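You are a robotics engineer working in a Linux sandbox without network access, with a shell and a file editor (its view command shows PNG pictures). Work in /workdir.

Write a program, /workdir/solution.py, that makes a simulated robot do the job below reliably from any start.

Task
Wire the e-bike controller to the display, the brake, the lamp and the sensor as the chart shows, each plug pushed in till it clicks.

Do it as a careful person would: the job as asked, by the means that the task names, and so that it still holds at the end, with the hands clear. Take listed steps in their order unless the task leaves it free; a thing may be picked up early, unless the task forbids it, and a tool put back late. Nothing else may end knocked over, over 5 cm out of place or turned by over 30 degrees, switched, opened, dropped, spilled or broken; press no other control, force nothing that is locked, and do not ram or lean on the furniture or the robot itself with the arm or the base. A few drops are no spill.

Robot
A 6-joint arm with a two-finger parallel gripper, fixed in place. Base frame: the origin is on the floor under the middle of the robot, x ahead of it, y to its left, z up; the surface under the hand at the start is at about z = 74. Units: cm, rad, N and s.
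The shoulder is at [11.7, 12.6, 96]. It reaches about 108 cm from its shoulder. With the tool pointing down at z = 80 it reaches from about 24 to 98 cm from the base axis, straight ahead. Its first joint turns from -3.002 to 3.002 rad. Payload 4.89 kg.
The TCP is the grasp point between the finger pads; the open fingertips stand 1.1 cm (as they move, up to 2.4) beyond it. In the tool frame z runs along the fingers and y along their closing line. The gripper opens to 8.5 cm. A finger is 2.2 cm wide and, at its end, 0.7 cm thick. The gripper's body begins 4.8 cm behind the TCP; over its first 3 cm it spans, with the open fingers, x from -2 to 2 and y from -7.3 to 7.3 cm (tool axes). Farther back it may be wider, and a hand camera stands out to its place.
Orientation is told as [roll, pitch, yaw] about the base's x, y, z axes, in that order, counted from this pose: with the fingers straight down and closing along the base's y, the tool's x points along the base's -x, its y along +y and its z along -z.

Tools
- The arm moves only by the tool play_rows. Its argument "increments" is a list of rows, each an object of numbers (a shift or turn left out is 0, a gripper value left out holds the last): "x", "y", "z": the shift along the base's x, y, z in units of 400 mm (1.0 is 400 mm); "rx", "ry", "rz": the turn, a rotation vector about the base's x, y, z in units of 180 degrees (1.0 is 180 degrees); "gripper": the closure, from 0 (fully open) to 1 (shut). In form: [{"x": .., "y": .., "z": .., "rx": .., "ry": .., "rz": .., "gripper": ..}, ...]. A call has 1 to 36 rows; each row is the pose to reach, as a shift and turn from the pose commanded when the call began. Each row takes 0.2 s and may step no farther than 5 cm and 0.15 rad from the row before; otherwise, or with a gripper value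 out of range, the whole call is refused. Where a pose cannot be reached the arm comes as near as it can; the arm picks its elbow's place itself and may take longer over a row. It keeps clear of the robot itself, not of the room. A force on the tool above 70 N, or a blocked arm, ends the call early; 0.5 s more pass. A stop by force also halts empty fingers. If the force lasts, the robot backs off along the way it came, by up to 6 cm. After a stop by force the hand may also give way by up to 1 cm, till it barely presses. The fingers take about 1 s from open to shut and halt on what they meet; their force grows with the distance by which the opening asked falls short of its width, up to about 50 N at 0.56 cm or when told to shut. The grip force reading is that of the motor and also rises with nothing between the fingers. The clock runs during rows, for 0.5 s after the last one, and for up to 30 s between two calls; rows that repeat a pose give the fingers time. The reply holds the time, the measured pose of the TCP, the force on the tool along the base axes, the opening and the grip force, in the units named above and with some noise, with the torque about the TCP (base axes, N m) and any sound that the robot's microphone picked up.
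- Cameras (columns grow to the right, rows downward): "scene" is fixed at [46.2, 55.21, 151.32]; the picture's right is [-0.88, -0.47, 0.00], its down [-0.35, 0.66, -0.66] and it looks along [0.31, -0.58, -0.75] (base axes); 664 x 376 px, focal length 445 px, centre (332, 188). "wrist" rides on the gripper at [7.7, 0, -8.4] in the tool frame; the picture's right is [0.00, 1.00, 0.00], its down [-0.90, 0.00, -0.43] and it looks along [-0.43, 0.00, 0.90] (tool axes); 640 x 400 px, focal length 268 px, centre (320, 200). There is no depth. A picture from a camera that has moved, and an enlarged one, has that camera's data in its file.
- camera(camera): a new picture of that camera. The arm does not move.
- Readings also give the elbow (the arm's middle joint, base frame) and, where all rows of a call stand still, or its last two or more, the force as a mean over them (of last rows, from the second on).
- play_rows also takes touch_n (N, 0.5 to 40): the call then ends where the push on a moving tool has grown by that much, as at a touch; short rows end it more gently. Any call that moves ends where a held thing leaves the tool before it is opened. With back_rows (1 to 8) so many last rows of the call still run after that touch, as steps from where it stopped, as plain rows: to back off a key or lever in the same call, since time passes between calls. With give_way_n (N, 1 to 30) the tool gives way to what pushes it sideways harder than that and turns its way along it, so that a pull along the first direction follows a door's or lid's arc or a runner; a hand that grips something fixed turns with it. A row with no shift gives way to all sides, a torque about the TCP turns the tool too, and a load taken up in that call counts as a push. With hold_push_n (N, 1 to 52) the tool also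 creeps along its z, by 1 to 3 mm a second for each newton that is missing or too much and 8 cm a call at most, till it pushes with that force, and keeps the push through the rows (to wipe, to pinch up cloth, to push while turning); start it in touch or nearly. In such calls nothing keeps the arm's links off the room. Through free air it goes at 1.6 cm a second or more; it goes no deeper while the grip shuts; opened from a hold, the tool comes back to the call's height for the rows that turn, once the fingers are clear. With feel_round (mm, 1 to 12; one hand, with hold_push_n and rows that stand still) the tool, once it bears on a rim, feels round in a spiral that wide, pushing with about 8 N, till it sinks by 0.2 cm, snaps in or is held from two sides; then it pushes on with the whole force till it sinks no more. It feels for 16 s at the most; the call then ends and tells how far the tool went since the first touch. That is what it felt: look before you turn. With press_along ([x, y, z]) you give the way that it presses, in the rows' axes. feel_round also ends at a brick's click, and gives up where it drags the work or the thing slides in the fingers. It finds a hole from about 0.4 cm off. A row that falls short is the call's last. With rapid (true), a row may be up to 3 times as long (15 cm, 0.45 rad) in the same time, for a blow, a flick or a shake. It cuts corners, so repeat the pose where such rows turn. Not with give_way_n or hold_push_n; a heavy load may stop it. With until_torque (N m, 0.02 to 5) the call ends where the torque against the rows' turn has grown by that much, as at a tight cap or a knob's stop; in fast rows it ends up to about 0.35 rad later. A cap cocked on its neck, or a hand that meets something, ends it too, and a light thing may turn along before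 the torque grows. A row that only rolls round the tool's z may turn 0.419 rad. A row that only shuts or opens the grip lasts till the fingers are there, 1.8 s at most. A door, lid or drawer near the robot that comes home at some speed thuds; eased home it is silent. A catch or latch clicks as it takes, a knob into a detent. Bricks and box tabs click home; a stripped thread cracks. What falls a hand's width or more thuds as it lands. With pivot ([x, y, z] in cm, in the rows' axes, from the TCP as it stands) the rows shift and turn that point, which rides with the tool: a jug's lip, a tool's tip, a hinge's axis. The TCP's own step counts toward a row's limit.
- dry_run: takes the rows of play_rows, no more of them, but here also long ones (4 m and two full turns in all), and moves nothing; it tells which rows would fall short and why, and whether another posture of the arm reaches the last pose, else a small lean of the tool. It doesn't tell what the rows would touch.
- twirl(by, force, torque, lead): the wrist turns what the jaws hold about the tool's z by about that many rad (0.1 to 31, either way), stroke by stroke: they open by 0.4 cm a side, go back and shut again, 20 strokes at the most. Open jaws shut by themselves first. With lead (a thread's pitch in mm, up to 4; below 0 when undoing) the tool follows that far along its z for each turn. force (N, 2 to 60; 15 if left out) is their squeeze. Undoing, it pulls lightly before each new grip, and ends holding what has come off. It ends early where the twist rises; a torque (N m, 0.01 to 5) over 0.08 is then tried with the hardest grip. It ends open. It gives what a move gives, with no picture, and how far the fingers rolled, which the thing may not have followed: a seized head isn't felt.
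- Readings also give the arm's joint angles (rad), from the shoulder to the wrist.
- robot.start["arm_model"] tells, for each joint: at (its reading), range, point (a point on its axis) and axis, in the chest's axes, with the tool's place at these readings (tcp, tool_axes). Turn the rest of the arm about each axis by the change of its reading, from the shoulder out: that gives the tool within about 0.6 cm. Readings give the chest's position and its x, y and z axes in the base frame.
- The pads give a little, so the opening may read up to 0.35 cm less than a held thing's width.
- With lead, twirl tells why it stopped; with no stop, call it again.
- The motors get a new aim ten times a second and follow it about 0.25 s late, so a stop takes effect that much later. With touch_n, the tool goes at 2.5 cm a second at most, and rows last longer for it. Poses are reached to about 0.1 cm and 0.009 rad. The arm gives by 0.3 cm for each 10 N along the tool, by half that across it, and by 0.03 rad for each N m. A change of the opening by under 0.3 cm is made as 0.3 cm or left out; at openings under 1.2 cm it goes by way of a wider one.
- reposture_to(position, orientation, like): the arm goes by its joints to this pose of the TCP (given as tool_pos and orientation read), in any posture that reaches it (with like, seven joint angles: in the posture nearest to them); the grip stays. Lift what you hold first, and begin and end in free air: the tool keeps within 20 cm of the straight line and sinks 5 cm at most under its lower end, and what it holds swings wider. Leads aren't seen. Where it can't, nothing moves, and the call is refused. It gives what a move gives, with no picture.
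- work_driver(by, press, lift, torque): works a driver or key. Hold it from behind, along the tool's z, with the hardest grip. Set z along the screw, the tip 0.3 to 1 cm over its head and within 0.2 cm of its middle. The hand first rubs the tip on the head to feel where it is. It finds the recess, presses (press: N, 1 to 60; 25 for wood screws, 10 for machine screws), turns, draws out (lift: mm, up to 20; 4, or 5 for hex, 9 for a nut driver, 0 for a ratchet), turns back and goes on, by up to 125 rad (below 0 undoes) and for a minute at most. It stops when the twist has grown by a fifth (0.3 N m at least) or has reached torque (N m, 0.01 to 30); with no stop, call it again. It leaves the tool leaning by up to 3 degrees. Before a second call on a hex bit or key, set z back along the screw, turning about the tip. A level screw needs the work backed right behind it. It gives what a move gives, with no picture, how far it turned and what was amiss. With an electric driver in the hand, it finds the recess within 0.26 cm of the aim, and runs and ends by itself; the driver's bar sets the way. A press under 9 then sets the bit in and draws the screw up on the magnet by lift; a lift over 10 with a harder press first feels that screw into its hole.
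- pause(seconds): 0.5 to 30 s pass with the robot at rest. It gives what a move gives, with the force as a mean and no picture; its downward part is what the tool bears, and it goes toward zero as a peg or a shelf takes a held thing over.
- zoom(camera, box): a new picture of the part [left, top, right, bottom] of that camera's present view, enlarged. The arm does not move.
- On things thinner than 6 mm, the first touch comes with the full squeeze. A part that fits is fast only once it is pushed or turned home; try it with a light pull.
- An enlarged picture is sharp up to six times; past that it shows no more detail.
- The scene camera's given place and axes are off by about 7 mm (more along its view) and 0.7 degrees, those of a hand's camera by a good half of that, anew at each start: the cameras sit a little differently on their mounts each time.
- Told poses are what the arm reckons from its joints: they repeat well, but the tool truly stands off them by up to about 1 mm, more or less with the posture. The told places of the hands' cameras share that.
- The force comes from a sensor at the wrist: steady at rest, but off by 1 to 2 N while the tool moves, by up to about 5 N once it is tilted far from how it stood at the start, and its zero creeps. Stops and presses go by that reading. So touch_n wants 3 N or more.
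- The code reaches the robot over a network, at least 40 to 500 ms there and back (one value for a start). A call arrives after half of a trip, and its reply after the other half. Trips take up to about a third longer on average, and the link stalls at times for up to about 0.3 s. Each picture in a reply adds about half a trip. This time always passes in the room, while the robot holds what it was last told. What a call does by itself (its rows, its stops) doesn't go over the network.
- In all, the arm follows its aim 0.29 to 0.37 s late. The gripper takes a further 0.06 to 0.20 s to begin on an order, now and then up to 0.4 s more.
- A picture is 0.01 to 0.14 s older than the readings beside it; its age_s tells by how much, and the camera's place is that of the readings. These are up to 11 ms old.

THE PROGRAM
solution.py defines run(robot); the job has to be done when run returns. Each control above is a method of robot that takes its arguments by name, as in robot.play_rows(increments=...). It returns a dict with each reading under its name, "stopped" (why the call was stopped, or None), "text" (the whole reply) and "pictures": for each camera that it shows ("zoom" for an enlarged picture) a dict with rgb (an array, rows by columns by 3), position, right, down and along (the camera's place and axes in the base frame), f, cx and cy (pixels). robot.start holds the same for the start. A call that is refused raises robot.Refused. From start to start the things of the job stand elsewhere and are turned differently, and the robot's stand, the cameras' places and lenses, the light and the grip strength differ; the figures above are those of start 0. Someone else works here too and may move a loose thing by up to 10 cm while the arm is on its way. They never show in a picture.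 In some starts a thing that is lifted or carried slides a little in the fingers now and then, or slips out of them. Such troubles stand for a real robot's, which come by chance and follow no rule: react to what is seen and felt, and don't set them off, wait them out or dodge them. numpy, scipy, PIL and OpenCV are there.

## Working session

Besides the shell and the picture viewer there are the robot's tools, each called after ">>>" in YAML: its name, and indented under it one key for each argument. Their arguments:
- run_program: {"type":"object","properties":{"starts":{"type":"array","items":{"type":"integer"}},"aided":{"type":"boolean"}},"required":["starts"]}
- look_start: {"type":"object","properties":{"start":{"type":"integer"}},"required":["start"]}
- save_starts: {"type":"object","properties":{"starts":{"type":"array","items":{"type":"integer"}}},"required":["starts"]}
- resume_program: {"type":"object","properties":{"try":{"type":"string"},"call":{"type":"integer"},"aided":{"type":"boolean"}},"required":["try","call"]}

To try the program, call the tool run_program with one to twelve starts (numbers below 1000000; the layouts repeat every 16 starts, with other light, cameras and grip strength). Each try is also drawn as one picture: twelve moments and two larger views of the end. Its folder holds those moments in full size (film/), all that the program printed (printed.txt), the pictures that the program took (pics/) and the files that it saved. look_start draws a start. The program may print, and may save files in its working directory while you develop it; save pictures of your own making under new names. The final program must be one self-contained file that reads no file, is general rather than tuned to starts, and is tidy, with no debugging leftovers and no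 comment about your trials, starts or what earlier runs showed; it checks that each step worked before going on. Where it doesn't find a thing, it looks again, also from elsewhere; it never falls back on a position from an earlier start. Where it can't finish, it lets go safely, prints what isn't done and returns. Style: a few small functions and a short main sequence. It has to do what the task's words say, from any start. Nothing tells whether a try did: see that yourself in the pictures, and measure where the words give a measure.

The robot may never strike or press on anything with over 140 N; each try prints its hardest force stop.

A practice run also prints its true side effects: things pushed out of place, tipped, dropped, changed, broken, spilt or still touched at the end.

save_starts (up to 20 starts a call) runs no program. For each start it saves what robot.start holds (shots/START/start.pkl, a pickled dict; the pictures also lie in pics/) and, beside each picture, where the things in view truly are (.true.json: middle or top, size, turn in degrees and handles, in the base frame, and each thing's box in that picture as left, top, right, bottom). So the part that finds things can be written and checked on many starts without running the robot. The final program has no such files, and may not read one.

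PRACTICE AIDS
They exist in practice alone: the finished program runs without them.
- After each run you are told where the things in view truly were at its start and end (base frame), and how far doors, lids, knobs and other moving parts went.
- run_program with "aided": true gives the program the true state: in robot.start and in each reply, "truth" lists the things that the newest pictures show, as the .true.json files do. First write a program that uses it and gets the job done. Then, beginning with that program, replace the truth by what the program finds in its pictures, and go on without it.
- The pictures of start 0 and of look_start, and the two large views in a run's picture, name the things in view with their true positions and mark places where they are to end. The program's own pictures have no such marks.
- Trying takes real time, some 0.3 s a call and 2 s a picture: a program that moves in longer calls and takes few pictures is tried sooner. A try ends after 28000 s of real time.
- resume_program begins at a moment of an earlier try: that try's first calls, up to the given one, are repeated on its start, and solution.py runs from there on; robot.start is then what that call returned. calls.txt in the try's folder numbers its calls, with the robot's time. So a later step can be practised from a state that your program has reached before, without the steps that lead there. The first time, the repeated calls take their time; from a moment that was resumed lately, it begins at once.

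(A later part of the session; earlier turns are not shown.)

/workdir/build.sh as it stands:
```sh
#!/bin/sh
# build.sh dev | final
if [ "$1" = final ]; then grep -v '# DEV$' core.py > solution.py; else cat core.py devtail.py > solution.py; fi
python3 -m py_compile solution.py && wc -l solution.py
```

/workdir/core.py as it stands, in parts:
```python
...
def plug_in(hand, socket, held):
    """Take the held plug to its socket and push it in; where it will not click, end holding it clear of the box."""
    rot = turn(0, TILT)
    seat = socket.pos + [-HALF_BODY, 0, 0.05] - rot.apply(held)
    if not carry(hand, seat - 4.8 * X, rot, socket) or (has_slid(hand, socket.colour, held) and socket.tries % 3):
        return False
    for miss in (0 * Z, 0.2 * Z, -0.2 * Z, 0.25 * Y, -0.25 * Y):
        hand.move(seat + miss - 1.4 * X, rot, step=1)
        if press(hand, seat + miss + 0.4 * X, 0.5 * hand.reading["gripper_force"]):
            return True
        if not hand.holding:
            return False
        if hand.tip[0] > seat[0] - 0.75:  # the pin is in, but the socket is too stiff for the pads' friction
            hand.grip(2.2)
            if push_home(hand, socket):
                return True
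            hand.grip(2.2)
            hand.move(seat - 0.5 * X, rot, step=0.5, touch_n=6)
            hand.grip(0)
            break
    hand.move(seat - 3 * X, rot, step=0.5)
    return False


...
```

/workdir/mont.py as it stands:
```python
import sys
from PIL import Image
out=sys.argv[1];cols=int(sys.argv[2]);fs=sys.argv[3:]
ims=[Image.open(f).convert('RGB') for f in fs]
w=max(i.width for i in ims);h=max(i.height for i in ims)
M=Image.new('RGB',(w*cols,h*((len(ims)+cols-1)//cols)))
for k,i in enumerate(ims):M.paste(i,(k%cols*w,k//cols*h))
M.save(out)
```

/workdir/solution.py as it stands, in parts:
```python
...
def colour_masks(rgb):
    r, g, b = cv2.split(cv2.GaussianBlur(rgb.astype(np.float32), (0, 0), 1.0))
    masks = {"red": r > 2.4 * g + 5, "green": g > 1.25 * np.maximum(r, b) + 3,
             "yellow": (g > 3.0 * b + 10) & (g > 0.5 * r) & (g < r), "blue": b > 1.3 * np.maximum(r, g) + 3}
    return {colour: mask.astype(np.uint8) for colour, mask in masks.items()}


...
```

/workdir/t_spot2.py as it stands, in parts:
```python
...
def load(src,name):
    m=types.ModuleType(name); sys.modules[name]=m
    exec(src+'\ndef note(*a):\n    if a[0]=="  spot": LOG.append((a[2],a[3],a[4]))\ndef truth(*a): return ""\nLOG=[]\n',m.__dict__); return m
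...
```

View /workdir/m.png

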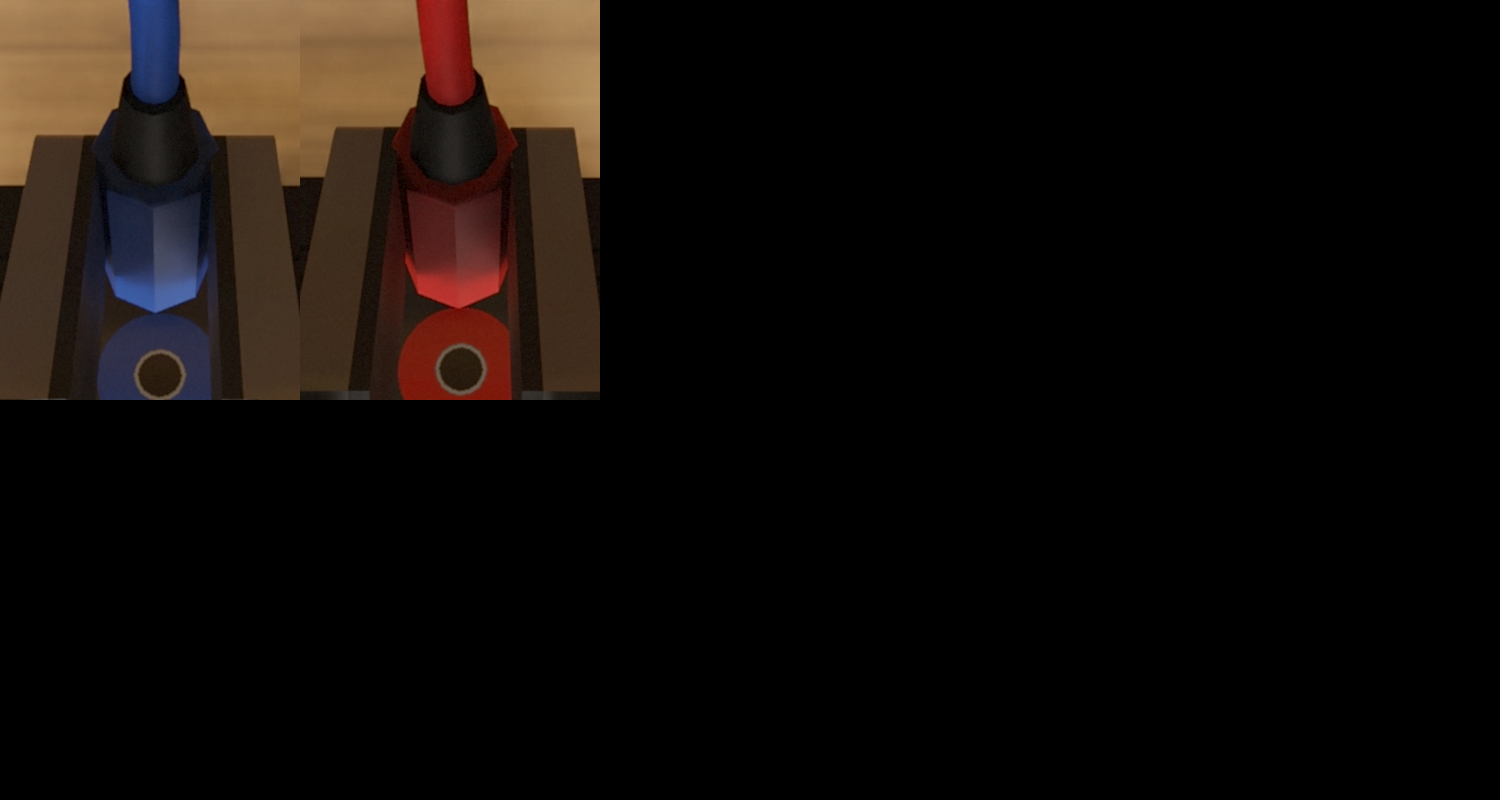

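```bash
cd /workdir && sed -i 's/seat - 4.8 \* X, rot, socket/seat - 5.4 * X, rot, socket/' core.py && diff core.py core_v6.py; cp core.py core_v7.py && ./build.sh final
```

```text
578c578
<     if not carry(hand, seat - 5.4 * X, rot, socket) or (has_slid(hand, socket.colour, held) and socket.tries % 3):
---
>     if not carry(hand, seat - 4.8 * X, rot, socket) or (has_slid(hand, socket.colour, held) and socket.tries % 3):
653 solution.py
```

>>> run_program:
  starts: [206,207,208,209,210,211,212,213]

```text
start 206: the program ran to its end; ended at 448 s after 246 calls; force stops 0; side effects: none; picture: runs/035_start206/film.png
truly, at the start (base frame, cm): green lead middle [70.9, 23.5, 74.4]; green plug middle [79.0, 6.6, 74.6], turned -98.0 degrees; green plug middle [82.5, 37.8, 74.6], turned -97.0 degrees; red lead middle [68.5, 14.8, 74.3]; red plug middle [72.0, 3.3, 74.6], turned -106.0 degrees; red plug middle [78.1, 22.6, 74.6], turned -105.0 degrees; blue lead middle [73.4, -20.1, 74.3]; blue plug middle [78.0, -8.8, 74.6], turned -79.0 degrees; blue plug middle [82.1, -28.7, 74.6], turned -78.0 degrees; yellow lead middle [69.7, -17.8, 74.3]; yellow plug middle [79.3, -2.1, 74.6], turned -89.0 degrees; yellow plug middle [79.6, -33.4, 74.6], turned -89.0 degrees
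truly, at the end (base frame, cm): green lead middle [80.0, 19.6, 75.1]; green plug middle [90.0, 4.2, 76.8], turned -90.0 degrees; green plug middle [90.0, 33.5, 76.8], turned -90.0 degrees; red lead middle [81.7, 14.6, 75.5]; red plug middle [90.0, 8.7, 76.8], turned -90.0 degrees; red plug middle [90.0, 21.0, 76.8], turned -91.0 degrees; blue lead middle [81.7, -10.8, 75.4]; blue plug middle [90.0, -4.7, 76.8], turned -91.0 degrees; blue plug middle [90.0, -17.0, 76.8], turned -90.0 degrees; yellow lead middle [79.7, -14.8, 75.1]; yellow plug middle [90.0, -0.3, 76.8], turned -90.0 degrees; yellow plug middle [90.0, -29.5, 76.8], turned -90.0 degrees
All eight plugs have clicked and stand in their sockets.

start 207: the program ran to its end; ended at 515 s after 265 calls; force stops 0; side effects: none; picture: runs/035_start207/film.png
truly, at the start (base frame, cm): green lead middle [61.7, 25.8, 74.3]; green plug middle [72.2, 10.7, 74.6], turned -87.0 degrees; green plug middle [70.7, 41.9, 74.6], turned -87.0 degrees; red lead middle [65.7, 30.3, 74.3]; red plug middle [69.3, 18.6, 74.6], turned -107.0 degrees; red plug middle [75.2, 38.0, 74.6], turned -107.0 degrees; blue lead middle [61.0, -8.6, 74.3]; blue plug middle [68.0, 1.4, 74.7], turned -91.0 degrees; blue plug middle [67.6, -18.9, 74.6], turned -91.0 degrees; yellow lead middle [69.2, -13.1, 74.3]; yellow plug middle [79.1, -0.3, 74.6], turned -105.0 degrees; yellow plug middle [70.8, -30.4, 74.6], turned -105.0 degrees
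truly, at the end (base frame, cm): green lead middle [69.7, 23.8, 75.1]; green plug middle [80.0, 9.2, 76.8], turned -90.0 degrees; green plug middle [80.0, 38.5, 76.8], turned -90.0 degrees; red lead middle [71.7, 19.8, 75.5]; red plug middle [80.0, 13.7, 76.8], turned -90.0 degrees; red plug middle [80.0, 26.0, 76.8], turned -90.0 degrees; blue lead middle [71.7, -5.8, 75.5]; blue plug middle [80.0, 0.3, 76.8], turned -91.0 degrees; blue plug middle [80.0, -12.0, 76.8], turned -89.0 degrees; yellow lead middle [73.7, -9.1, 75.1]; yellow plug middle [80.0, 4.7, 76.8], turned -90.0 degrees; yellow plug middle [80.0, -24.5, 76.8], turned -90.0 degrees
All eight plugs have clicked and stand in their sockets.

start 208: the program ran to its end; ended at 463 s after 262 calls; force stops 0; side effects: none; picture: runs/035_start208/film.png
truly, at the start (base frame, cm): green lead middle [66.6, 20.5, 74.3]; green plug middle [73.6, 3.4, 74.6], turned -100.0 degrees; green plug middle [78.8, 34.3, 74.6], turned -100.0 degrees; red lead middle [71.4, 19.9, 74.3]; red plug middle [75.8, 8.5, 74.6], turned -103.0 degrees; red plug middle [80.3, 28.3, 74.6], turned -103.0 degrees; blue lead middle [74.1, -17.0, 74.3]; blue plug middle [75.3, -4.8, 74.6], turned -62.0 degrees; blue plug middle [85.0, -22.7, 74.6], turned -61.0 degrees; yellow lead middle [67.0, -13.9, 74.3]; yellow plug middle [81.8, -2.9, 74.6], turned -111.0 degrees; yellow plug middle [70.4, -32.0, 74.6], turned -111.0 degrees
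truly, at the end (base frame, cm): green lead middle [74.7, 18.8, 75.1]; green plug middle [85.0, 4.2, 76.8], turned -90.0 degrees; green plug middle [85.0, 33.5, 76.8], turned -90.0 degrees; red lead middle [76.7, 14.8, 75.4]; red plug middle [85.0, 8.7, 76.8], turned -89.0 degrees; red plug middle [85.0, 21.0, 76.8], turned -90.0 degrees; blue lead middle [76.7, -10.8, 75.4]; blue plug middle [85.0, -4.7, 76.8], turned -90.0 degrees; blue plug middle [85.0, -17.0, 76.8], turned -90.0 degrees; yellow lead middle [74.7, -14.8, 75.0]; yellow plug middle [85.0, -0.2, 76.8], turned -90.0 degrees; yellow plug middle [85.0, -29.5, 76.8], turned -91.0 degrees; wiring chart middle [108.9, 8.8, 87.3], turned -90.0 degrees
All eight plugs have clicked and stand in their sockets.

start 209: the program ran to its end; ended at 467 s after 259 calls; force stops 0; side effects: none; picture: runs/035_start209/film.png
truly, at the start (base frame, cm): green lead middle [75.5, 21.5, 74.3]; green plug middle [82.3, 4.3, 74.6], turned -101.0 degrees; green plug middle [88.0, 35.1, 74.6], turned -101.0 degrees; red lead middle [75.7, 18.0, 74.3]; red plug middle [82.5, 7.8, 74.6], turned -90.0 degrees; red plug middle [82.6, 28.1, 74.6], turned -90.0 degrees; blue lead middle [75.2, -16.6, 74.3]; blue plug middle [81.2, -5.9, 74.6], turned -86.0 degrees; blue plug middle [82.8, -26.2, 74.6], turned -86.0 degrees; yellow lead middle [72.0, -15.8, 74.3]; yellow plug middle [81.8, -0.2, 74.6], turned -90.0 degrees; yellow plug middle [81.7, -31.5, 74.6], turned -90.0 degrees
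truly, at the end (base frame, cm): green lead middle [79.7, 18.8, 75.1]; green plug middle [90.0, 4.2, 76.8], turned -90.0 degrees; green plug middle [90.0, 33.5, 76.8], turned -90.0 degrees; red lead middle [81.7, 14.8, 75.5]; red plug middle [90.0, 8.7, 76.8], turned -90.0 degrees; red plug middle [90.0, 21.0, 76.8], turned -90.0 degrees; blue lead middle [81.7, -10.8, 75.4]; blue plug middle [90.0, -4.7, 76.8], turned -90.0 degrees; blue plug middle [90.0, -17.0, 76.8], turned -89.0 degrees; yellow lead middle [79.7, -14.8, 75.1]; yellow plug middle [90.0, -0.2, 76.8], turned -90.0 degrees; yellow plug middle [90.0, -29.5, 76.8], turned -90.0 degrees
All eight plugs have clicked and stand in their sockets.

start 210: the program ran to its end; ended at 492 s after 250 calls; force stops 0; side effects: none; picture: runs/035_start210/film.png
truly, at the start (base frame, cm): green lead middle [61.1, 12.1, 74.3]; green plug middle [73.2, -1.8, 74.6], turned -81.0 degrees; green plug middle [68.2, 29.1, 74.6], turned -81.0 degrees; red lead middle [69.8, 16.9, 74.3]; red plug middle [77.5, 7.4, 74.6], turned -85.0 degrees; red plug middle [75.7, 27.6, 74.6], turned -85.0 degrees; blue lead middle [68.1, -16.1, 74.3]; blue plug middle [79.1, -10.7, 74.6], turned -120.0 degrees; blue plug middle [68.9, -28.3, 74.6], turned -120.0 degrees; yellow lead middle [59.0, -21.5, 74.2]; yellow plug middle [69.4, -6.2, 74.6], turned -92.0 degrees; yellow plug middle [68.2, -37.4, 74.6], turned -92.0 degrees
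truly, at the end (base frame, cm): green lead middle [69.7, 13.8, 75.1]; green plug middle [80.0, -0.8, 76.8], turned -90.0 degrees; green plug middle [80.0, 28.5, 76.8], turned -90.0 degrees; red lead middle [71.7, 9.8, 75.6]; red plug middle [80.0, 3.7, 76.8], turned -90.0 degrees; red plug middle [80.0, 16.0, 76.8], turned -90.0 degrees; blue lead middle [71.7, -15.8, 75.5]; blue plug middle [80.0, -9.8, 76.8], turned -90.0 degrees; blue plug middle [80.0, -22.0, 76.8], turned -90.0 degrees; yellow lead middle [69.7, -19.8, 75.1]; yellow plug middle [80.0, -5.3, 76.8], turned -90.0 degrees; yellow plug middle [80.0, -34.5, 76.8], turned -90.0 degrees
All eight plugs have clicked and stand in their sockets.

start 211: the program ran to its end; ended at 464 s after 254 calls; force stops 0; side effects: none; picture: runs/035_start211/film.png
truly, at the start (base frame, cm): green lead middle [70.5, 20.8, 74.3]; green plug middle [81.9, 6.3, 74.6], turned -84.0 degrees; green plug middle [78.5, 37.4, 74.6], turned -84.0 degrees; red lead middle [78.1, 20.2, 74.3]; red plug middle [84.3, 9.7, 74.6], turned -94.0 degrees; red plug middle [85.6, 29.9, 74.6], turned -94.0 degrees; blue lead middle [75.3, -16.9, 74.5]; blue plug middle [82.8, -6.8, 74.6], turned -90.0 degrees; blue plug middle [81.6, -27.0, 74.7], turned -90.0 degrees; yellow lead middle [75.4, -17.0, 74.3]; yellow plug middle [80.8, 0.7, 74.6], turned -75.0 degrees; yellow plug middle [89.0, -29.5, 74.6], turned -75.0 degrees
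truly, at the end (base frame, cm): green lead middle [79.7, 18.8, 75.1]; green plug middle [90.0, 4.2, 76.8], turned -90.0 degrees; green plug middle [90.0, 33.5, 76.8], turned -90.0 degrees; red lead middle [81.7, 14.8, 75.4]; red plug middle [90.0, 8.7, 76.8], turned -90.0 degrees; red plug middle [90.0, 21.0, 76.8], turned -90.0 degrees; blue lead middle [81.7, -10.9, 75.6]; blue plug middle [90.0, -4.7, 76.8], turned -91.0 degrees; blue plug middle [90.0, -17.0, 76.8], turned -89.0 degrees; yellow lead middle [79.7, -14.8, 75.1]; yellow plug middle [90.0, -0.2, 76.8], turned -90.0 degrees; yellow plug middle [90.0, -29.5, 76.8], turned -90.0 degrees
All eight plugs have clicked and stand in their sockets.

start 212: the program ran to its end; ended at 466 s after 245 calls; force stops 0; side effects: none; picture: runs/035_start212/film.png
truly, at the start (base frame, cm): green lead middle [71.2, 15.0, 74.3]; green plug middle [82.4, 0.3, 74.6], turned -85.0 degrees; green plug middle [79.5, 31.4, 74.6], turned -85.0 degrees; red lead middle [74.4, 20.3, 74.3]; red plug middle [77.5, 8.5, 74.6], turned -109.0 degrees; red plug middle [84.2, 27.6, 74.6], turned -109.0 degrees; blue lead middle [69.1, -15.8, 74.5]; blue plug middle [80.4, -9.7, 74.6], turned -112.0 degrees; blue plug middle [69.8, -28.0, 74.7], turned -120.0 degrees; yellow lead middle [69.8, -20.1, 74.3]; yellow plug middle [78.1, -3.5, 74.6], turned -82.0 degrees; yellow plug middle [81.2, -34.7, 74.6], turned -84.0 degrees
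truly, at the end (base frame, cm): green lead middle [74.7, 13.8, 75.1]; green plug middle [85.0, -0.8, 76.8], turned -90.0 degrees; green plug middle [85.0, 28.5, 76.8], turned -90.0 degrees; red lead middle [76.7, 9.8, 75.5]; red plug middle [85.0, 3.7, 76.8], turned -89.0 degrees; red plug middle [85.0, 16.0, 76.8], turned -91.0 degrees; blue lead middle [76.6, -15.8, 75.8]; blue plug middle [85.0, -9.7, 76.8], turned -90.0 degrees; blue plug middle [85.0, -22.0, 76.8], turned -90.0 degrees; yellow lead middle [74.7, -19.8, 75.1]; yellow plug middle [85.0, -5.2, 76.8], turned -90.0 degrees; yellow plug middle [85.0, -34.5, 76.8], turned -90.0 degrees; wiring chart middle [111.3, -6.2, 87.3], turned -86.0 degrees
All eight plugs have clicked and stand in their sockets.

start 213: the program ran to its end; ended at 597 s after 268 calls; force stops 0; side effects: none; picture: runs/035_start213/film.png
truly, at the start (base frame, cm): green lead middle [64.8, 16.6, 72.1]; green plug middle [73.2, 0.7, 74.6], turned -95.0 degrees; green plug middle [74.9, 31.4, 74.7], turned -92.0 degrees; red lead middle [76.8, 22.0, 74.3]; red plug middle [80.8, 10.4, 74.6], turned -105.0 degrees; red plug middle [85.9, 30.1, 74.6], turned -105.0 degrees; blue lead middle [81.5, -6.8, 74.3]; blue plug middle [88.4, 3.3, 74.6], turned -90.0 degrees; blue plug middle [88.2, -17.0, 74.6], turned -90.0 degrees; yellow lead middle [70.7, -15.7, 74.3]; yellow plug middle [82.8, -1.8, 74.7], turned -99.0 degrees; yellow plug middle [77.9, -32.7, 74.6], turned -99.0 degrees
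truly, at the end (base frame, cm): green lead middle [79.7, 18.6, 75.2]; green plug middle [90.0, 4.2, 76.8], turned -90.0 degrees; green plug middle [90.0, 33.5, 76.8], turned -90.0 degrees; red lead middle [81.7, 14.8, 75.5]; red plug middle [90.0, 8.7, 76.8], turned -90.0 degrees; red plug middle [90.0, 21.0, 76.8], turned -90.0 degrees; blue lead middle [81.7, -10.8, 75.4]; blue plug middle [90.0, -4.8, 76.8], turned -90.0 degrees; blue plug middle [90.0, -17.0, 76.8], turned -90.0 degrees; yellow lead middle [79.7, -14.8, 75.1]; yellow plug middle [90.0, -0.3, 76.8], turned -90.0 degrees; yellow plug middle [90.0, -29.5, 76.8], turned -90.0 degrees
All eight plugs have clicked and stand in their sockets.
```

>>> run_program:
  starts: [214,215,216,217,218,219,220,221]

```text
start 214: the program ran to its end; ended at 469 s after 258 calls; force stops 0; side effects: none; picture: runs/036_start214/film.png
truly, at the start (base frame, cm): green lead middle [58.7, 8.7, 74.1]; green plug middle [63.6, -9.0, 74.6], turned -106.0 degrees; green plug middle [72.5, 21.0, 74.6], turned -107.0 degrees; red lead middle [66.3, 1.3, 74.3]; red plug middle [76.7, -5.2, 74.6], turned -66.0 degrees; red plug middle [68.4, 13.3, 74.6], turned -66.0 degrees; blue lead middle [60.7, -22.8, 74.3]; blue plug middle [68.4, -13.2, 74.6], turned -95.0 degrees; blue plug middle [66.6, -33.4, 74.7], turned -95.0 degrees; yellow lead middle [66.1, -31.3, 74.3]; yellow plug middle [78.7, -17.8, 74.6], turned -101.0 degrees; yellow plug middle [72.7, -48.6, 74.6], turned -101.0 degrees
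truly, at the end (base frame, cm): green lead middle [69.7, 3.8, 75.1]; green plug middle [80.0, -10.8, 76.8], turned -90.0 degrees; green plug middle [80.0, 18.5, 76.8], turned -90.0 degrees; red lead middle [71.7, -0.2, 75.5]; red plug middle [80.0, -6.3, 76.8], turned -89.0 degrees; red plug middle [80.0, 6.0, 76.8], turned -90.0 degrees; blue lead middle [71.7, -25.8, 75.4]; blue plug middle [80.0, -19.7, 76.8], turned -91.0 degrees; blue plug middle [80.0, -32.0, 76.8], turned -90.0 degrees; yellow lead middle [69.7, -29.8, 75.1]; yellow plug middle [80.0, -15.3, 76.8], turned -90.0 degrees; yellow plug middle [80.0, -44.5, 76.8], turned -90.0 degrees
All eight plugs have clicked and stand in their sockets.

start 215: the program ran to its end; ended at 483 s after 247 calls; force stops 0; side effects: none; picture: runs/036_start215/film.png
truly, at the start (base frame, cm): green lead middle [63.7, 20.0, 74.3]; green plug middle [68.4, 2.1, 74.6], turned -107.0 degrees; green plug middle [77.7, 32.0, 74.6], turned -107.0 degrees; red lead middle [69.9, 11.2, 74.3]; red plug middle [76.9, 1.2, 74.6], turned -89.0 degrees; red plug middle [76.5, 21.5, 74.6], turned -89.0 degrees; blue lead middle [67.8, -20.3, 74.3]; blue plug middle [75.0, -10.5, 74.6], turned -92.0 degrees; blue plug middle [74.2, -30.8, 74.6], turned -92.0 degrees; yellow lead middle [61.8, -24.0, 74.3]; yellow plug middle [68.7, -6.9, 74.6], turned -80.0 degrees; yellow plug middle [74.2, -37.7, 74.6], turned -80.0 degrees
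truly, at the end (base frame, cm): green lead middle [69.7, 13.8, 75.1]; green plug middle [80.0, -0.7, 76.8], turned -90.0 degrees; green plug middle [80.0, 28.5, 76.8], turned -90.0 degrees; red lead middle [71.7, 9.8, 75.4]; red plug middle [80.0, 3.7, 76.8], turned -90.0 degrees; red plug middle [80.0, 16.0, 76.8], turned -90.0 degrees; blue lead middle [71.7, -15.8, 75.4]; blue plug middle [80.0, -9.7, 76.8], turned -91.0 degrees; blue plug middle [80.0, -22.0, 76.8], turned -90.0 degrees; yellow lead middle [69.7, -19.8, 75.1]; yellow plug middle [80.0, -5.2, 76.8], turned -90.0 degrees; yellow plug middle [80.0, -34.5, 76.8], turned -90.0 degrees; wiring chart middle [103.4, -1.2, 87.3], turned -86.0 degrees
All eight plugs have clicked and stand in their sockets.

start 216: the program ran to its end; ended at 484 s after 264 calls; force stops 0; side effects: none; picture: runs/036_start216/film.png
truly, at the start (base frame, cm): green lead middle [67.6, 21.7, 74.3]; green plug middle [75.7, 5.1, 74.6], turned -96.0 degrees; green plug middle [78.9, 36.2, 74.6], turned -96.0 degrees; red lead middle [68.7, 17.9, 74.3]; red plug middle [76.7, 8.6, 74.6], turned -83.0 degrees; red plug middle [74.2, 28.8, 74.6], turned -83.0 degrees; blue lead middle [75.8, -17.5, 74.3]; blue plug middle [78.6, -5.6, 74.6], turned -69.0 degrees; blue plug middle [85.7, -24.6, 74.6], turned -69.0 degrees; yellow lead middle [72.6, -14.2, 74.3]; yellow plug middle [83.2, 0.9, 74.6], turned -93.0 degrees; yellow plug middle [81.5, -30.3, 74.6], turned -93.0 degrees
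truly, at the end (base frame, cm): green lead middle [74.7, 18.8, 75.1]; green plug middle [85.0, 4.2, 76.8], turned -90.0 degrees; green plug middle [85.0, 33.5, 76.8], turned -91.0 degrees; red lead middle [76.7, 14.8, 75.4]; red plug middle [85.0, 8.7, 76.8], turned -90.0 degrees; red plug middle [85.0, 21.0, 76.8], turned -90.0 degrees; blue lead middle [76.7, -10.8, 75.4]; blue plug middle [85.0, -4.8, 76.8], turned -90.0 degrees; blue plug middle [85.0, -17.0, 76.8], turned -90.0 degrees; yellow lead middle [74.7, -14.8, 75.1]; yellow plug middle [85.0, -0.3, 76.8], turned -90.0 degrees; yellow plug middle [85.0, -29.5, 76.8], turned -90.0 degrees
All eight plugs have clicked and stand in their sockets.

start 217: the program ran to its end; ended at 496 s after 267 calls; force stops 0; side effects: none; picture: runs/036_start217/film.png
truly, at the start (base frame, cm): green lead middle [60.1, 14.7, 74.3]; green plug middle [70.3, -0.7, 74.6], turned -88.0 degrees; green plug middle [69.5, 30.6, 74.6], turned -89.0 degrees; red lead middle [64.1, 13.4, 74.3]; red plug middle [72.2, 4.3, 74.6], turned -82.0 degrees; red plug middle [69.4, 24.4, 74.6], turned -82.0 degrees; blue lead middle [64.4, -25.4, 74.3]; blue plug middle [67.2, -13.5, 74.6], turned -69.0 degrees; blue plug middle [74.3, -32.5, 74.6], turned -69.0 degrees; yellow lead middle [60.5, -22.2, 74.3]; yellow plug middle [72.2, -7.9, 74.6], turned -97.0 degrees; yellow plug middle [68.3, -38.9, 74.6], turned -97.0 degrees
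truly, at the end (base frame, cm): green lead middle [69.7, 13.8, 75.1]; green plug middle [80.0, -0.8, 76.8], turned -90.0 degrees; green plug middle [80.0, 28.5, 76.8], turned -90.0 degrees; red lead middle [71.7, 9.7, 75.4]; red plug middle [80.0, 3.7, 76.8], turned -89.0 degrees; red plug middle [80.0, 16.0, 76.8], turned -90.0 degrees; blue lead middle [71.7, -15.8, 75.5]; blue plug middle [80.0, -9.7, 76.8], turned -90.0 degrees; blue plug middle [80.0, -22.0, 76.8], turned -89.0 degrees; yellow lead middle [69.7, -19.8, 75.1]; yellow plug middle [80.0, -5.2, 76.8], turned -90.0 degrees; yellow plug middle [80.0, -34.5, 76.8], turned -90.0 degrees
All eight plugs have clicked and stand in their sockets.

start 218: the program ran to its end; ended at 526 s after 247 calls; force stops 0; side effects: none; picture: runs/036_start218/film.png
truly, at the start (base frame, cm): green lead middle [58.4, 24.5, 74.3]; green plug middle [63.8, 6.8, 74.7], turned -105.0 degrees; green plug middle [71.9, 37.1, 74.6], turned -105.0 degrees; red lead middle [62.4, 11.5, 74.3]; red plug middle [73.8, 5.5, 74.6], turned -58.0 degrees; red plug middle [63.0, 22.7, 74.6], turned -58.0 degrees; blue lead middle [57.4, -6.5, 74.4]; blue plug middle [64.5, 3.3, 74.6], turned -92.0 degrees; blue plug middle [64.0, -16.9, 74.6], turned -92.0 degrees; yellow lead middle [57.2, -17.6, 74.3]; yellow plug middle [70.9, -5.1, 74.6], turned -101.0 degrees; yellow plug middle [63.8, -34.8, 74.6], turned -105.0 degrees
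truly, at the end (base frame, cm): green lead middle [64.7, 18.8, 75.1]; green plug middle [75.0, 4.3, 76.8], turned -90.0 degrees; green plug middle [75.0, 33.5, 76.8], turned -90.0 degrees; red lead middle [67.0, 16.5, 75.5]; red plug middle [75.0, 8.7, 76.8], turned -90.0 degrees; red plug middle [75.0, 21.0, 76.8], turned -90.0 degrees; blue lead middle [66.7, -10.8, 75.4]; blue plug middle [75.0, -4.7, 76.8], turned -91.0 degrees; blue plug middle [75.0, -17.0, 76.8], turned -90.0 degrees; yellow lead middle [64.7, -14.8, 75.1]; yellow plug middle [75.0, -0.2, 76.8], turned -90.0 degrees; yellow plug middle [75.0, -29.5, 76.8], turned -90.0 degrees; wiring chart middle [98.4, -4.9, 87.3], turned -92.0 degrees
All eight plugs have clicked and stand in their sockets.

start 219: the program ran to its end; ended at 434 s after 254 calls; force stops 0; side effects: none; picture: runs/036_start219/film.png
truly, at the start (base frame, cm): green lead middle [69.0, 0.9, 74.2]; green plug middle [82.4, -11.7, 74.6], turned -75.0 degrees; green plug middle [74.4, 18.5, 74.6], turned -75.0 degrees; red lead middle [79.5, 9.1, 74.3]; red plug middle [86.3, -1.0, 74.6], turned -90.0 degrees; red plug middle [86.2, 19.3, 74.6], turned -90.0 degrees; blue lead middle [79.3, -28.9, 74.3]; blue plug middle [89.5, -22.2, 74.6], turned -113.0 degrees; blue plug middle [81.6, -40.9, 74.6], turned -113.0 degrees; yellow lead middle [75.1, -34.6, 74.3]; yellow plug middle [83.2, -18.0, 74.6], turned -84.0 degrees; yellow plug middle [86.3, -49.2, 74.6], turned -84.0 degrees
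truly, at the end (base frame, cm): green lead middle [79.7, 3.8, 75.1]; green plug middle [90.0, -10.8, 76.8], turned -90.0 degrees; green plug middle [90.0, 18.5, 76.8], turned -90.0 degrees; red lead middle [81.7, -0.2, 75.5]; red plug middle [90.0, -6.3, 76.8], turned -90.0 degrees; red plug middle [90.0, 6.0, 76.8], turned -90.0 degrees; blue lead middle [81.7, -25.8, 75.6]; blue plug middle [90.0, -19.7, 76.8], turned -90.0 degrees; blue plug middle [90.0, -32.0, 76.8], turned -90.0 degrees; yellow lead middle [79.7, -29.8, 75.1]; yellow plug middle [90.0, -15.2, 76.8], turned -90.0 degrees; yellow plug middle [90.0, -44.5, 76.8], turned -90.0 degrees
All eight plugs have clicked and stand in their sockets.

start 220: the program ran to its end; ended at 482 s after 262 calls; force stops 0; side effects: none; picture: runs/036_start220/film.png
truly, at the start (base frame, cm): green lead middle [73.3, 1.3, 74.3]; green plug middle [86.6, -11.4, 74.6], turned -75.0 degrees; green plug middle [78.8, 18.9, 74.6], turned -75.0 degrees; red lead middle [78.3, 10.9, 74.3]; red plug middle [80.8, -1.1, 74.6], turned -112.0 degrees; red plug middle [88.4, 17.8, 74.6], turned -112.0 degrees; blue lead middle [80.0, -29.4, 74.3]; blue plug middle [91.0, -24.8, 74.6], turned -126.0 degrees; blue plug middle [80.3, -41.6, 74.7], turned -123.0 degrees; yellow lead middle [79.7, -35.8, 74.4]; yellow plug middle [88.0, -19.6, 74.6], turned -86.0 degrees; yellow plug middle [90.7, -50.8, 74.6], turned -87.0 degrees
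truly, at the end (base frame, cm): green lead middle [79.7, 3.8, 75.1]; green plug middle [90.0, -10.8, 76.8], turned -90.0 degrees; green plug middle [90.0, 18.5, 76.8], turned -90.0 degrees; red lead middle [81.7, -0.2, 75.5]; red plug middle [90.0, -6.3, 76.8], turned -90.0 degrees; red plug middle [90.0, 6.0, 76.8], turned -90.0 degrees; blue lead middle [81.7, -25.6, 75.5]; blue plug middle [90.0, -19.8, 76.8], turned -91.0 degrees; blue plug middle [90.0, -32.0, 76.8], turned -90.0 degrees; yellow lead middle [80.0, -30.6, 75.2]; yellow plug middle [90.0, -15.3, 76.8], turned -90.0 degrees; yellow plug middle [90.0, -44.5, 76.8], turned -90.0 degrees
All eight plugs have clicked and stand in their sockets.

start 221: the program ran to its end; ended at 516 s after 269 calls; force stops 0; side effects: none; picture: runs/036_start221/film.png
truly, at the start (base frame, cm): green lead middle [59.6, 13.4, 74.2]; green plug middle [65.2, -4.5, 74.7], turned -107.0 degrees; green plug middle [73.0, 25.9, 74.6], turned -106.0 degrees; red lead middle [62.9, 1.2, 74.3]; red plug middle [71.9, -7.1, 74.6], turned -76.0 degrees; red plug middle [67.2, 12.7, 74.6], turned -76.0 degrees; blue lead middle [70.0, -28.8, 74.3]; blue plug middle [75.9, -18.1, 74.6], turned -85.0 degrees; blue plug middle [77.7, -38.3, 74.6], turned -85.0 degrees; yellow lead middle [65.9, -27.3, 74.3]; yellow plug middle [75.9, -11.8, 74.6], turned -91.0 degrees; yellow plug middle [75.5, -43.1, 74.6], turned -91.0 degrees
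truly, at the end (base frame, cm): green lead middle [69.7, 8.8, 75.2]; green plug middle [80.0, -5.7, 76.8], turned -90.0 degrees; green plug middle [80.0, 23.5, 76.8], turned -90.0 degrees; red lead middle [71.7, 4.5, 75.5]; red plug middle [80.0, -1.3, 76.8], turned -90.0 degrees; red plug middle [80.0, 11.0, 76.8], turned -90.0 degrees; blue lead middle [71.7, -20.8, 75.4]; blue plug middle [80.0, -14.7, 76.8], turned -90.0 degrees; blue plug middle [80.0, -27.0, 76.8], turned -90.0 degrees; yellow lead middle [69.7, -24.9, 75.1]; yellow plug middle [80.0, -10.2, 76.8], turned -90.0 degrees; yellow plug middle [80.0, -39.5, 76.8], turned -90.0 degrees; wiring chart middle [107.9, 0.7, 87.3], turned -93.0 degrees
All eight plugs have clicked and stand in their sockets.
```

```bash
cd /workdir; cmp solution.py runs/036_start221/solution.py && echo same; python3 - <<'E'
import glob,numpy as np,dev
import solution as S
for d in sorted(glob.glob('runs/035_*')+glob.glob('runs/036_*')):
    rows=[]
    for f in sorted(glob.glob(d+'/pics/*zoom.png'))[13:]:
        p=dev.load(f)
        if p['position'][2]<84.5 and abs(p['right'][0])<0.03:
            M=S.colour_masks(p['rgb']);c=max(M,key=lambda c:M[c][:120,290:350].sum())
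            rows.append(c[0])
    print(d[5:],len(rows),''.join(rows))
E
```

```text
same
035_start206 8 rrgbbgyy
035_start207 8 rrybbygg
035_start208 8 rrggybby
035_start209 8 rrbbggyy
035_start210 8 bbrrggyy
035_start211 8 bbyygrrg
035_start212 8 brrbyygg
035_start213 9 bbrrggyyy
036_start214 8 rrybbygg
036_start215 8 rrbbggyy
036_start216 8 rrbbggyy
036_start217 8 rryggbby
036_start218 8 rrybbygg
036_start219 8 rrggybby
036_start220 8 rrybbygg
036_start221 8 rrbbggyy
```

View /workdir/runs/036_start220/film.png

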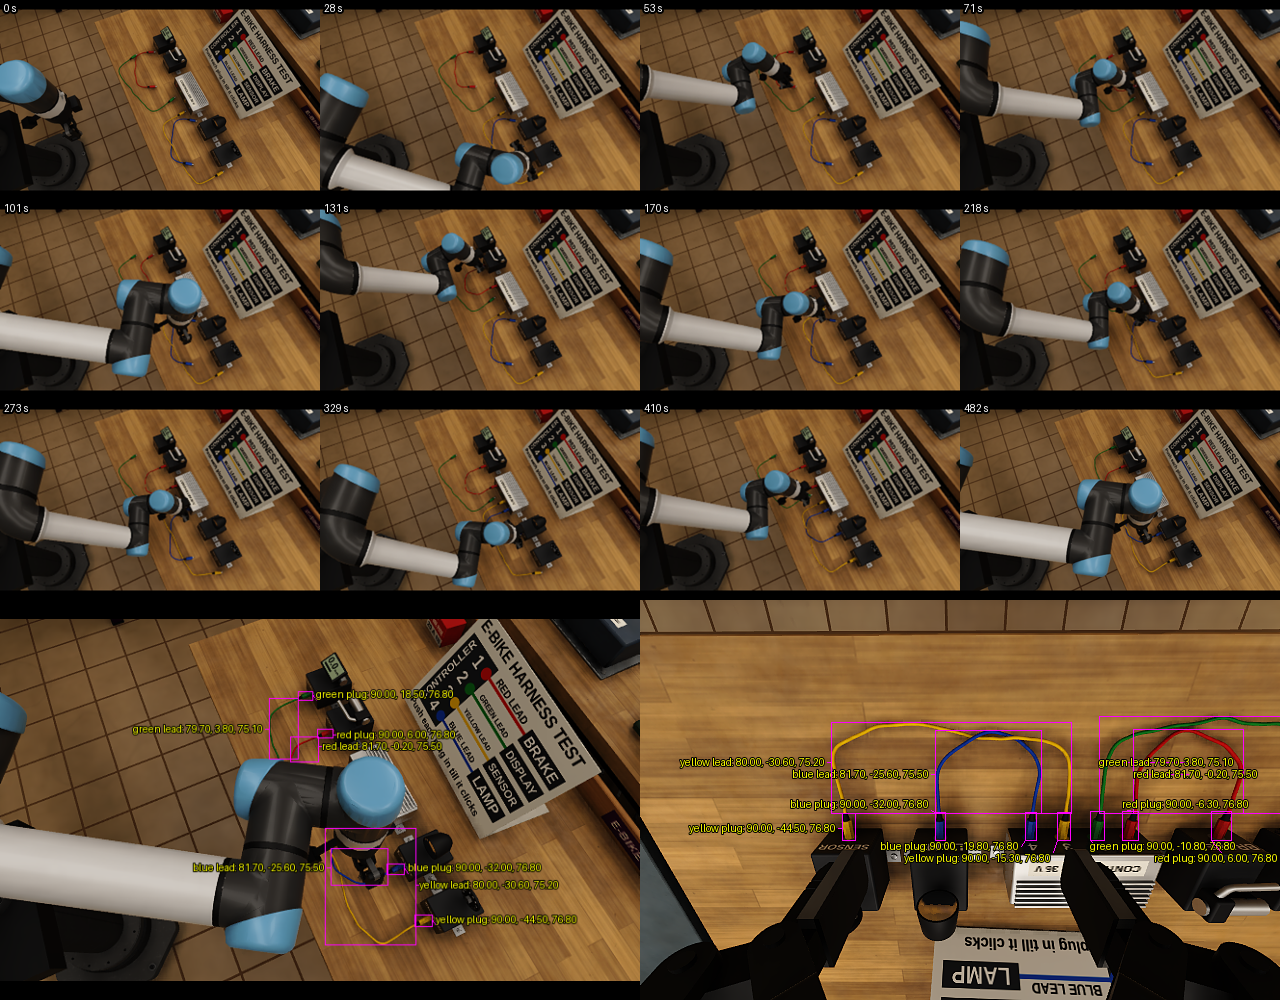

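```bash
cd /workdir && python3 mont.py m.png 3 $(ls runs/035_start213/pics/*zoom.png | tail -12)
```

```text
(no output)
```

View /workdir/m.png

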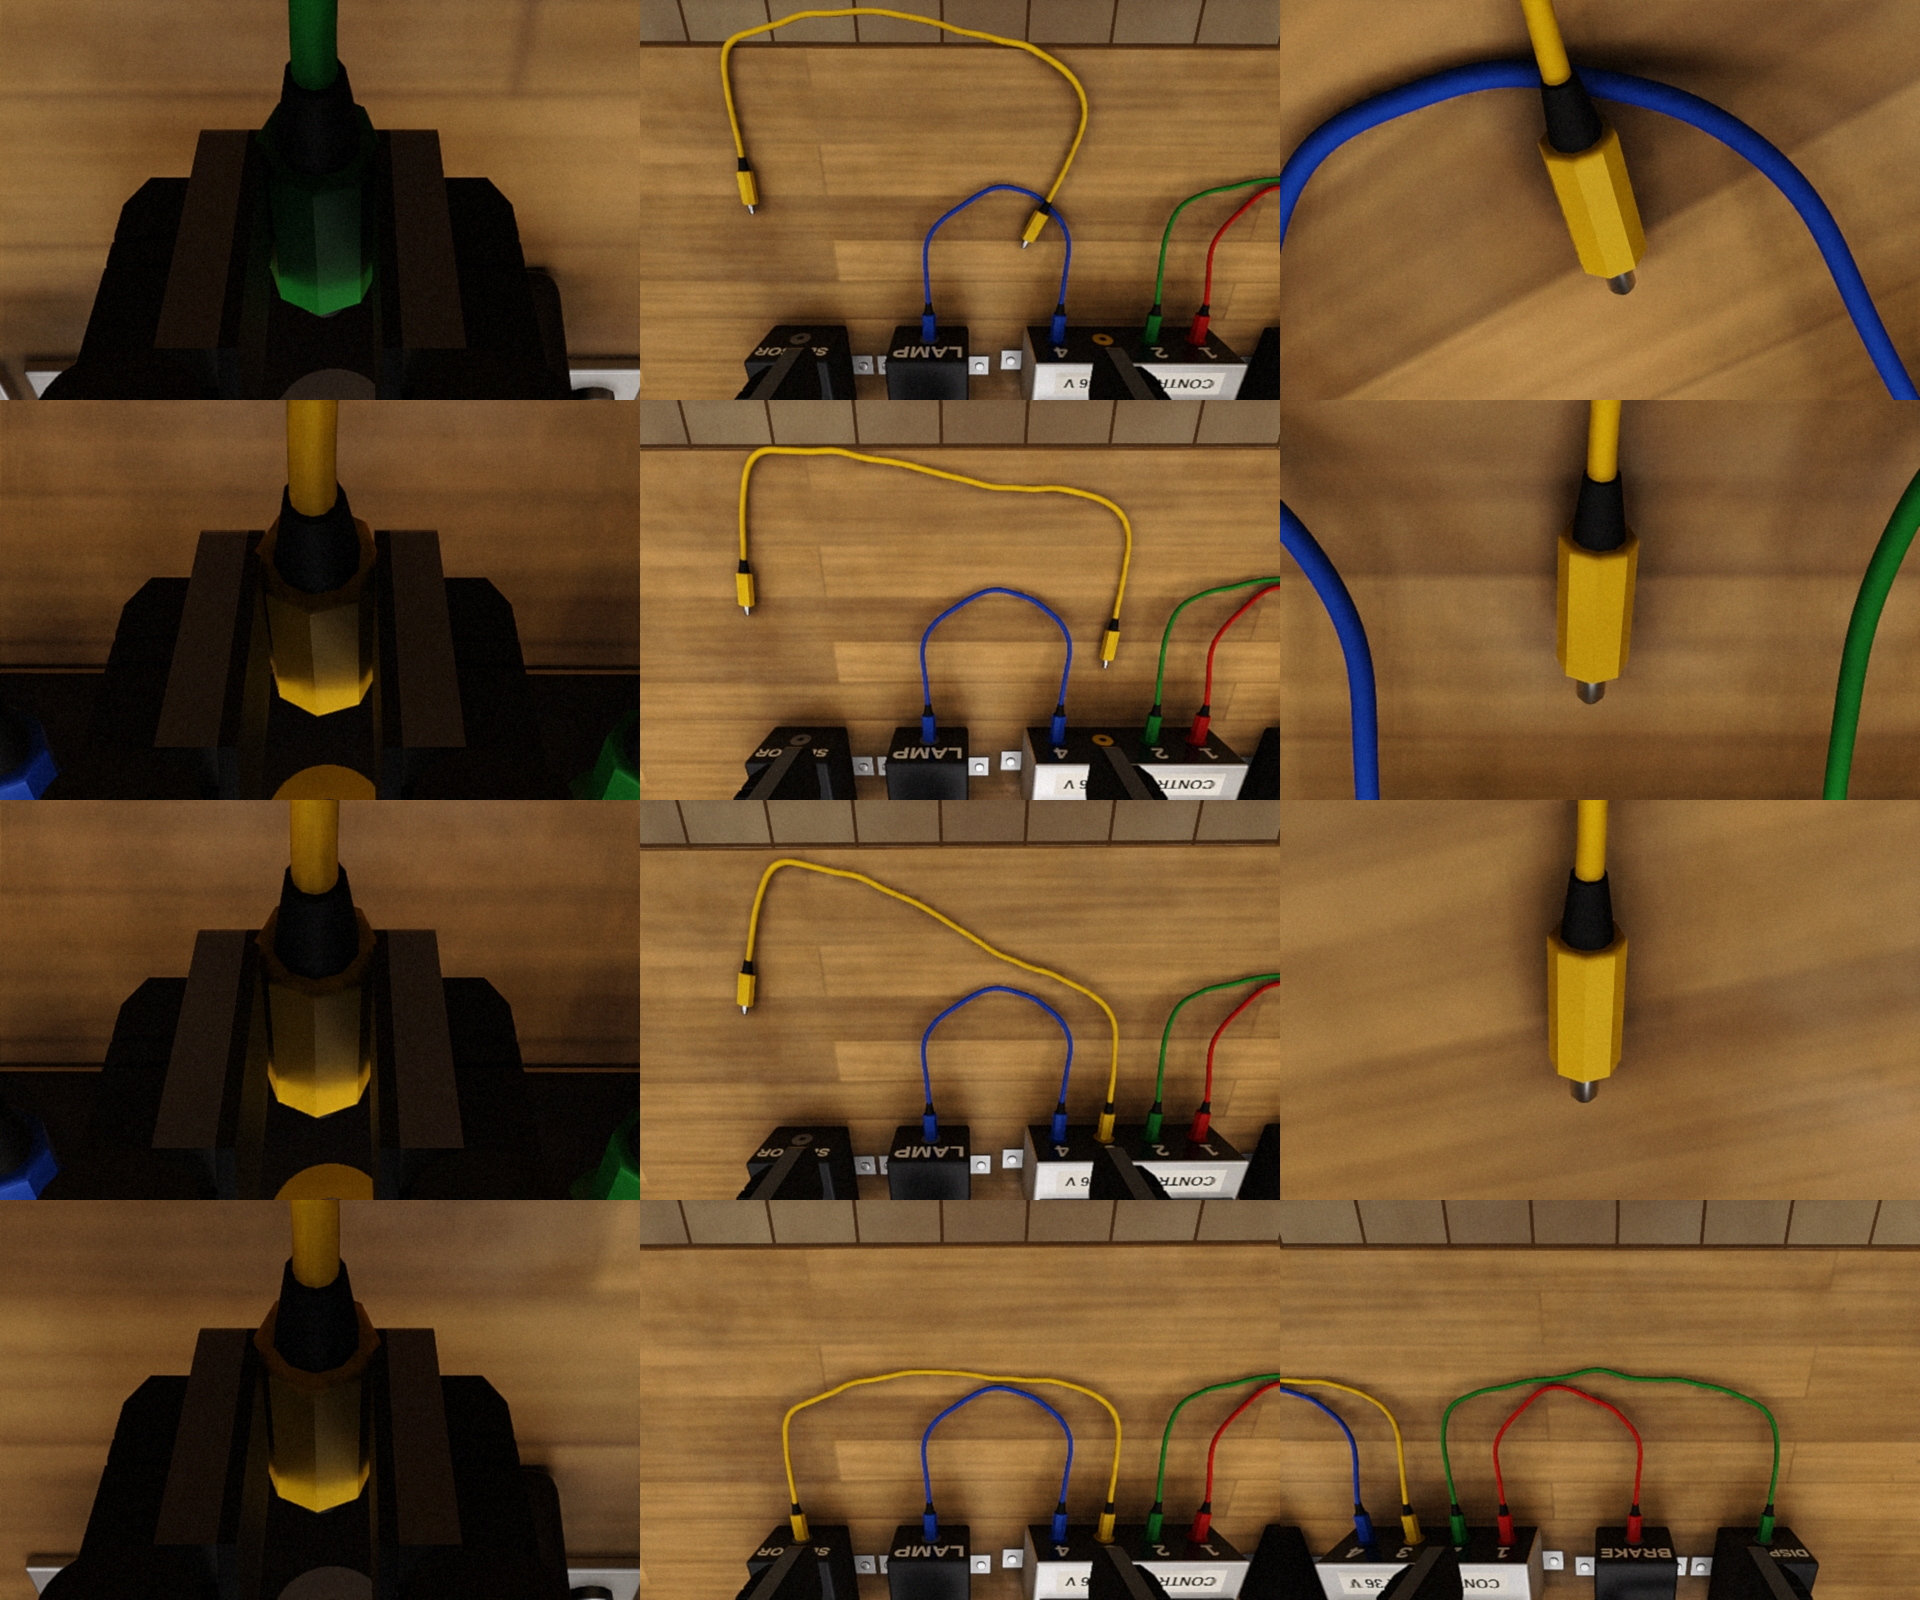

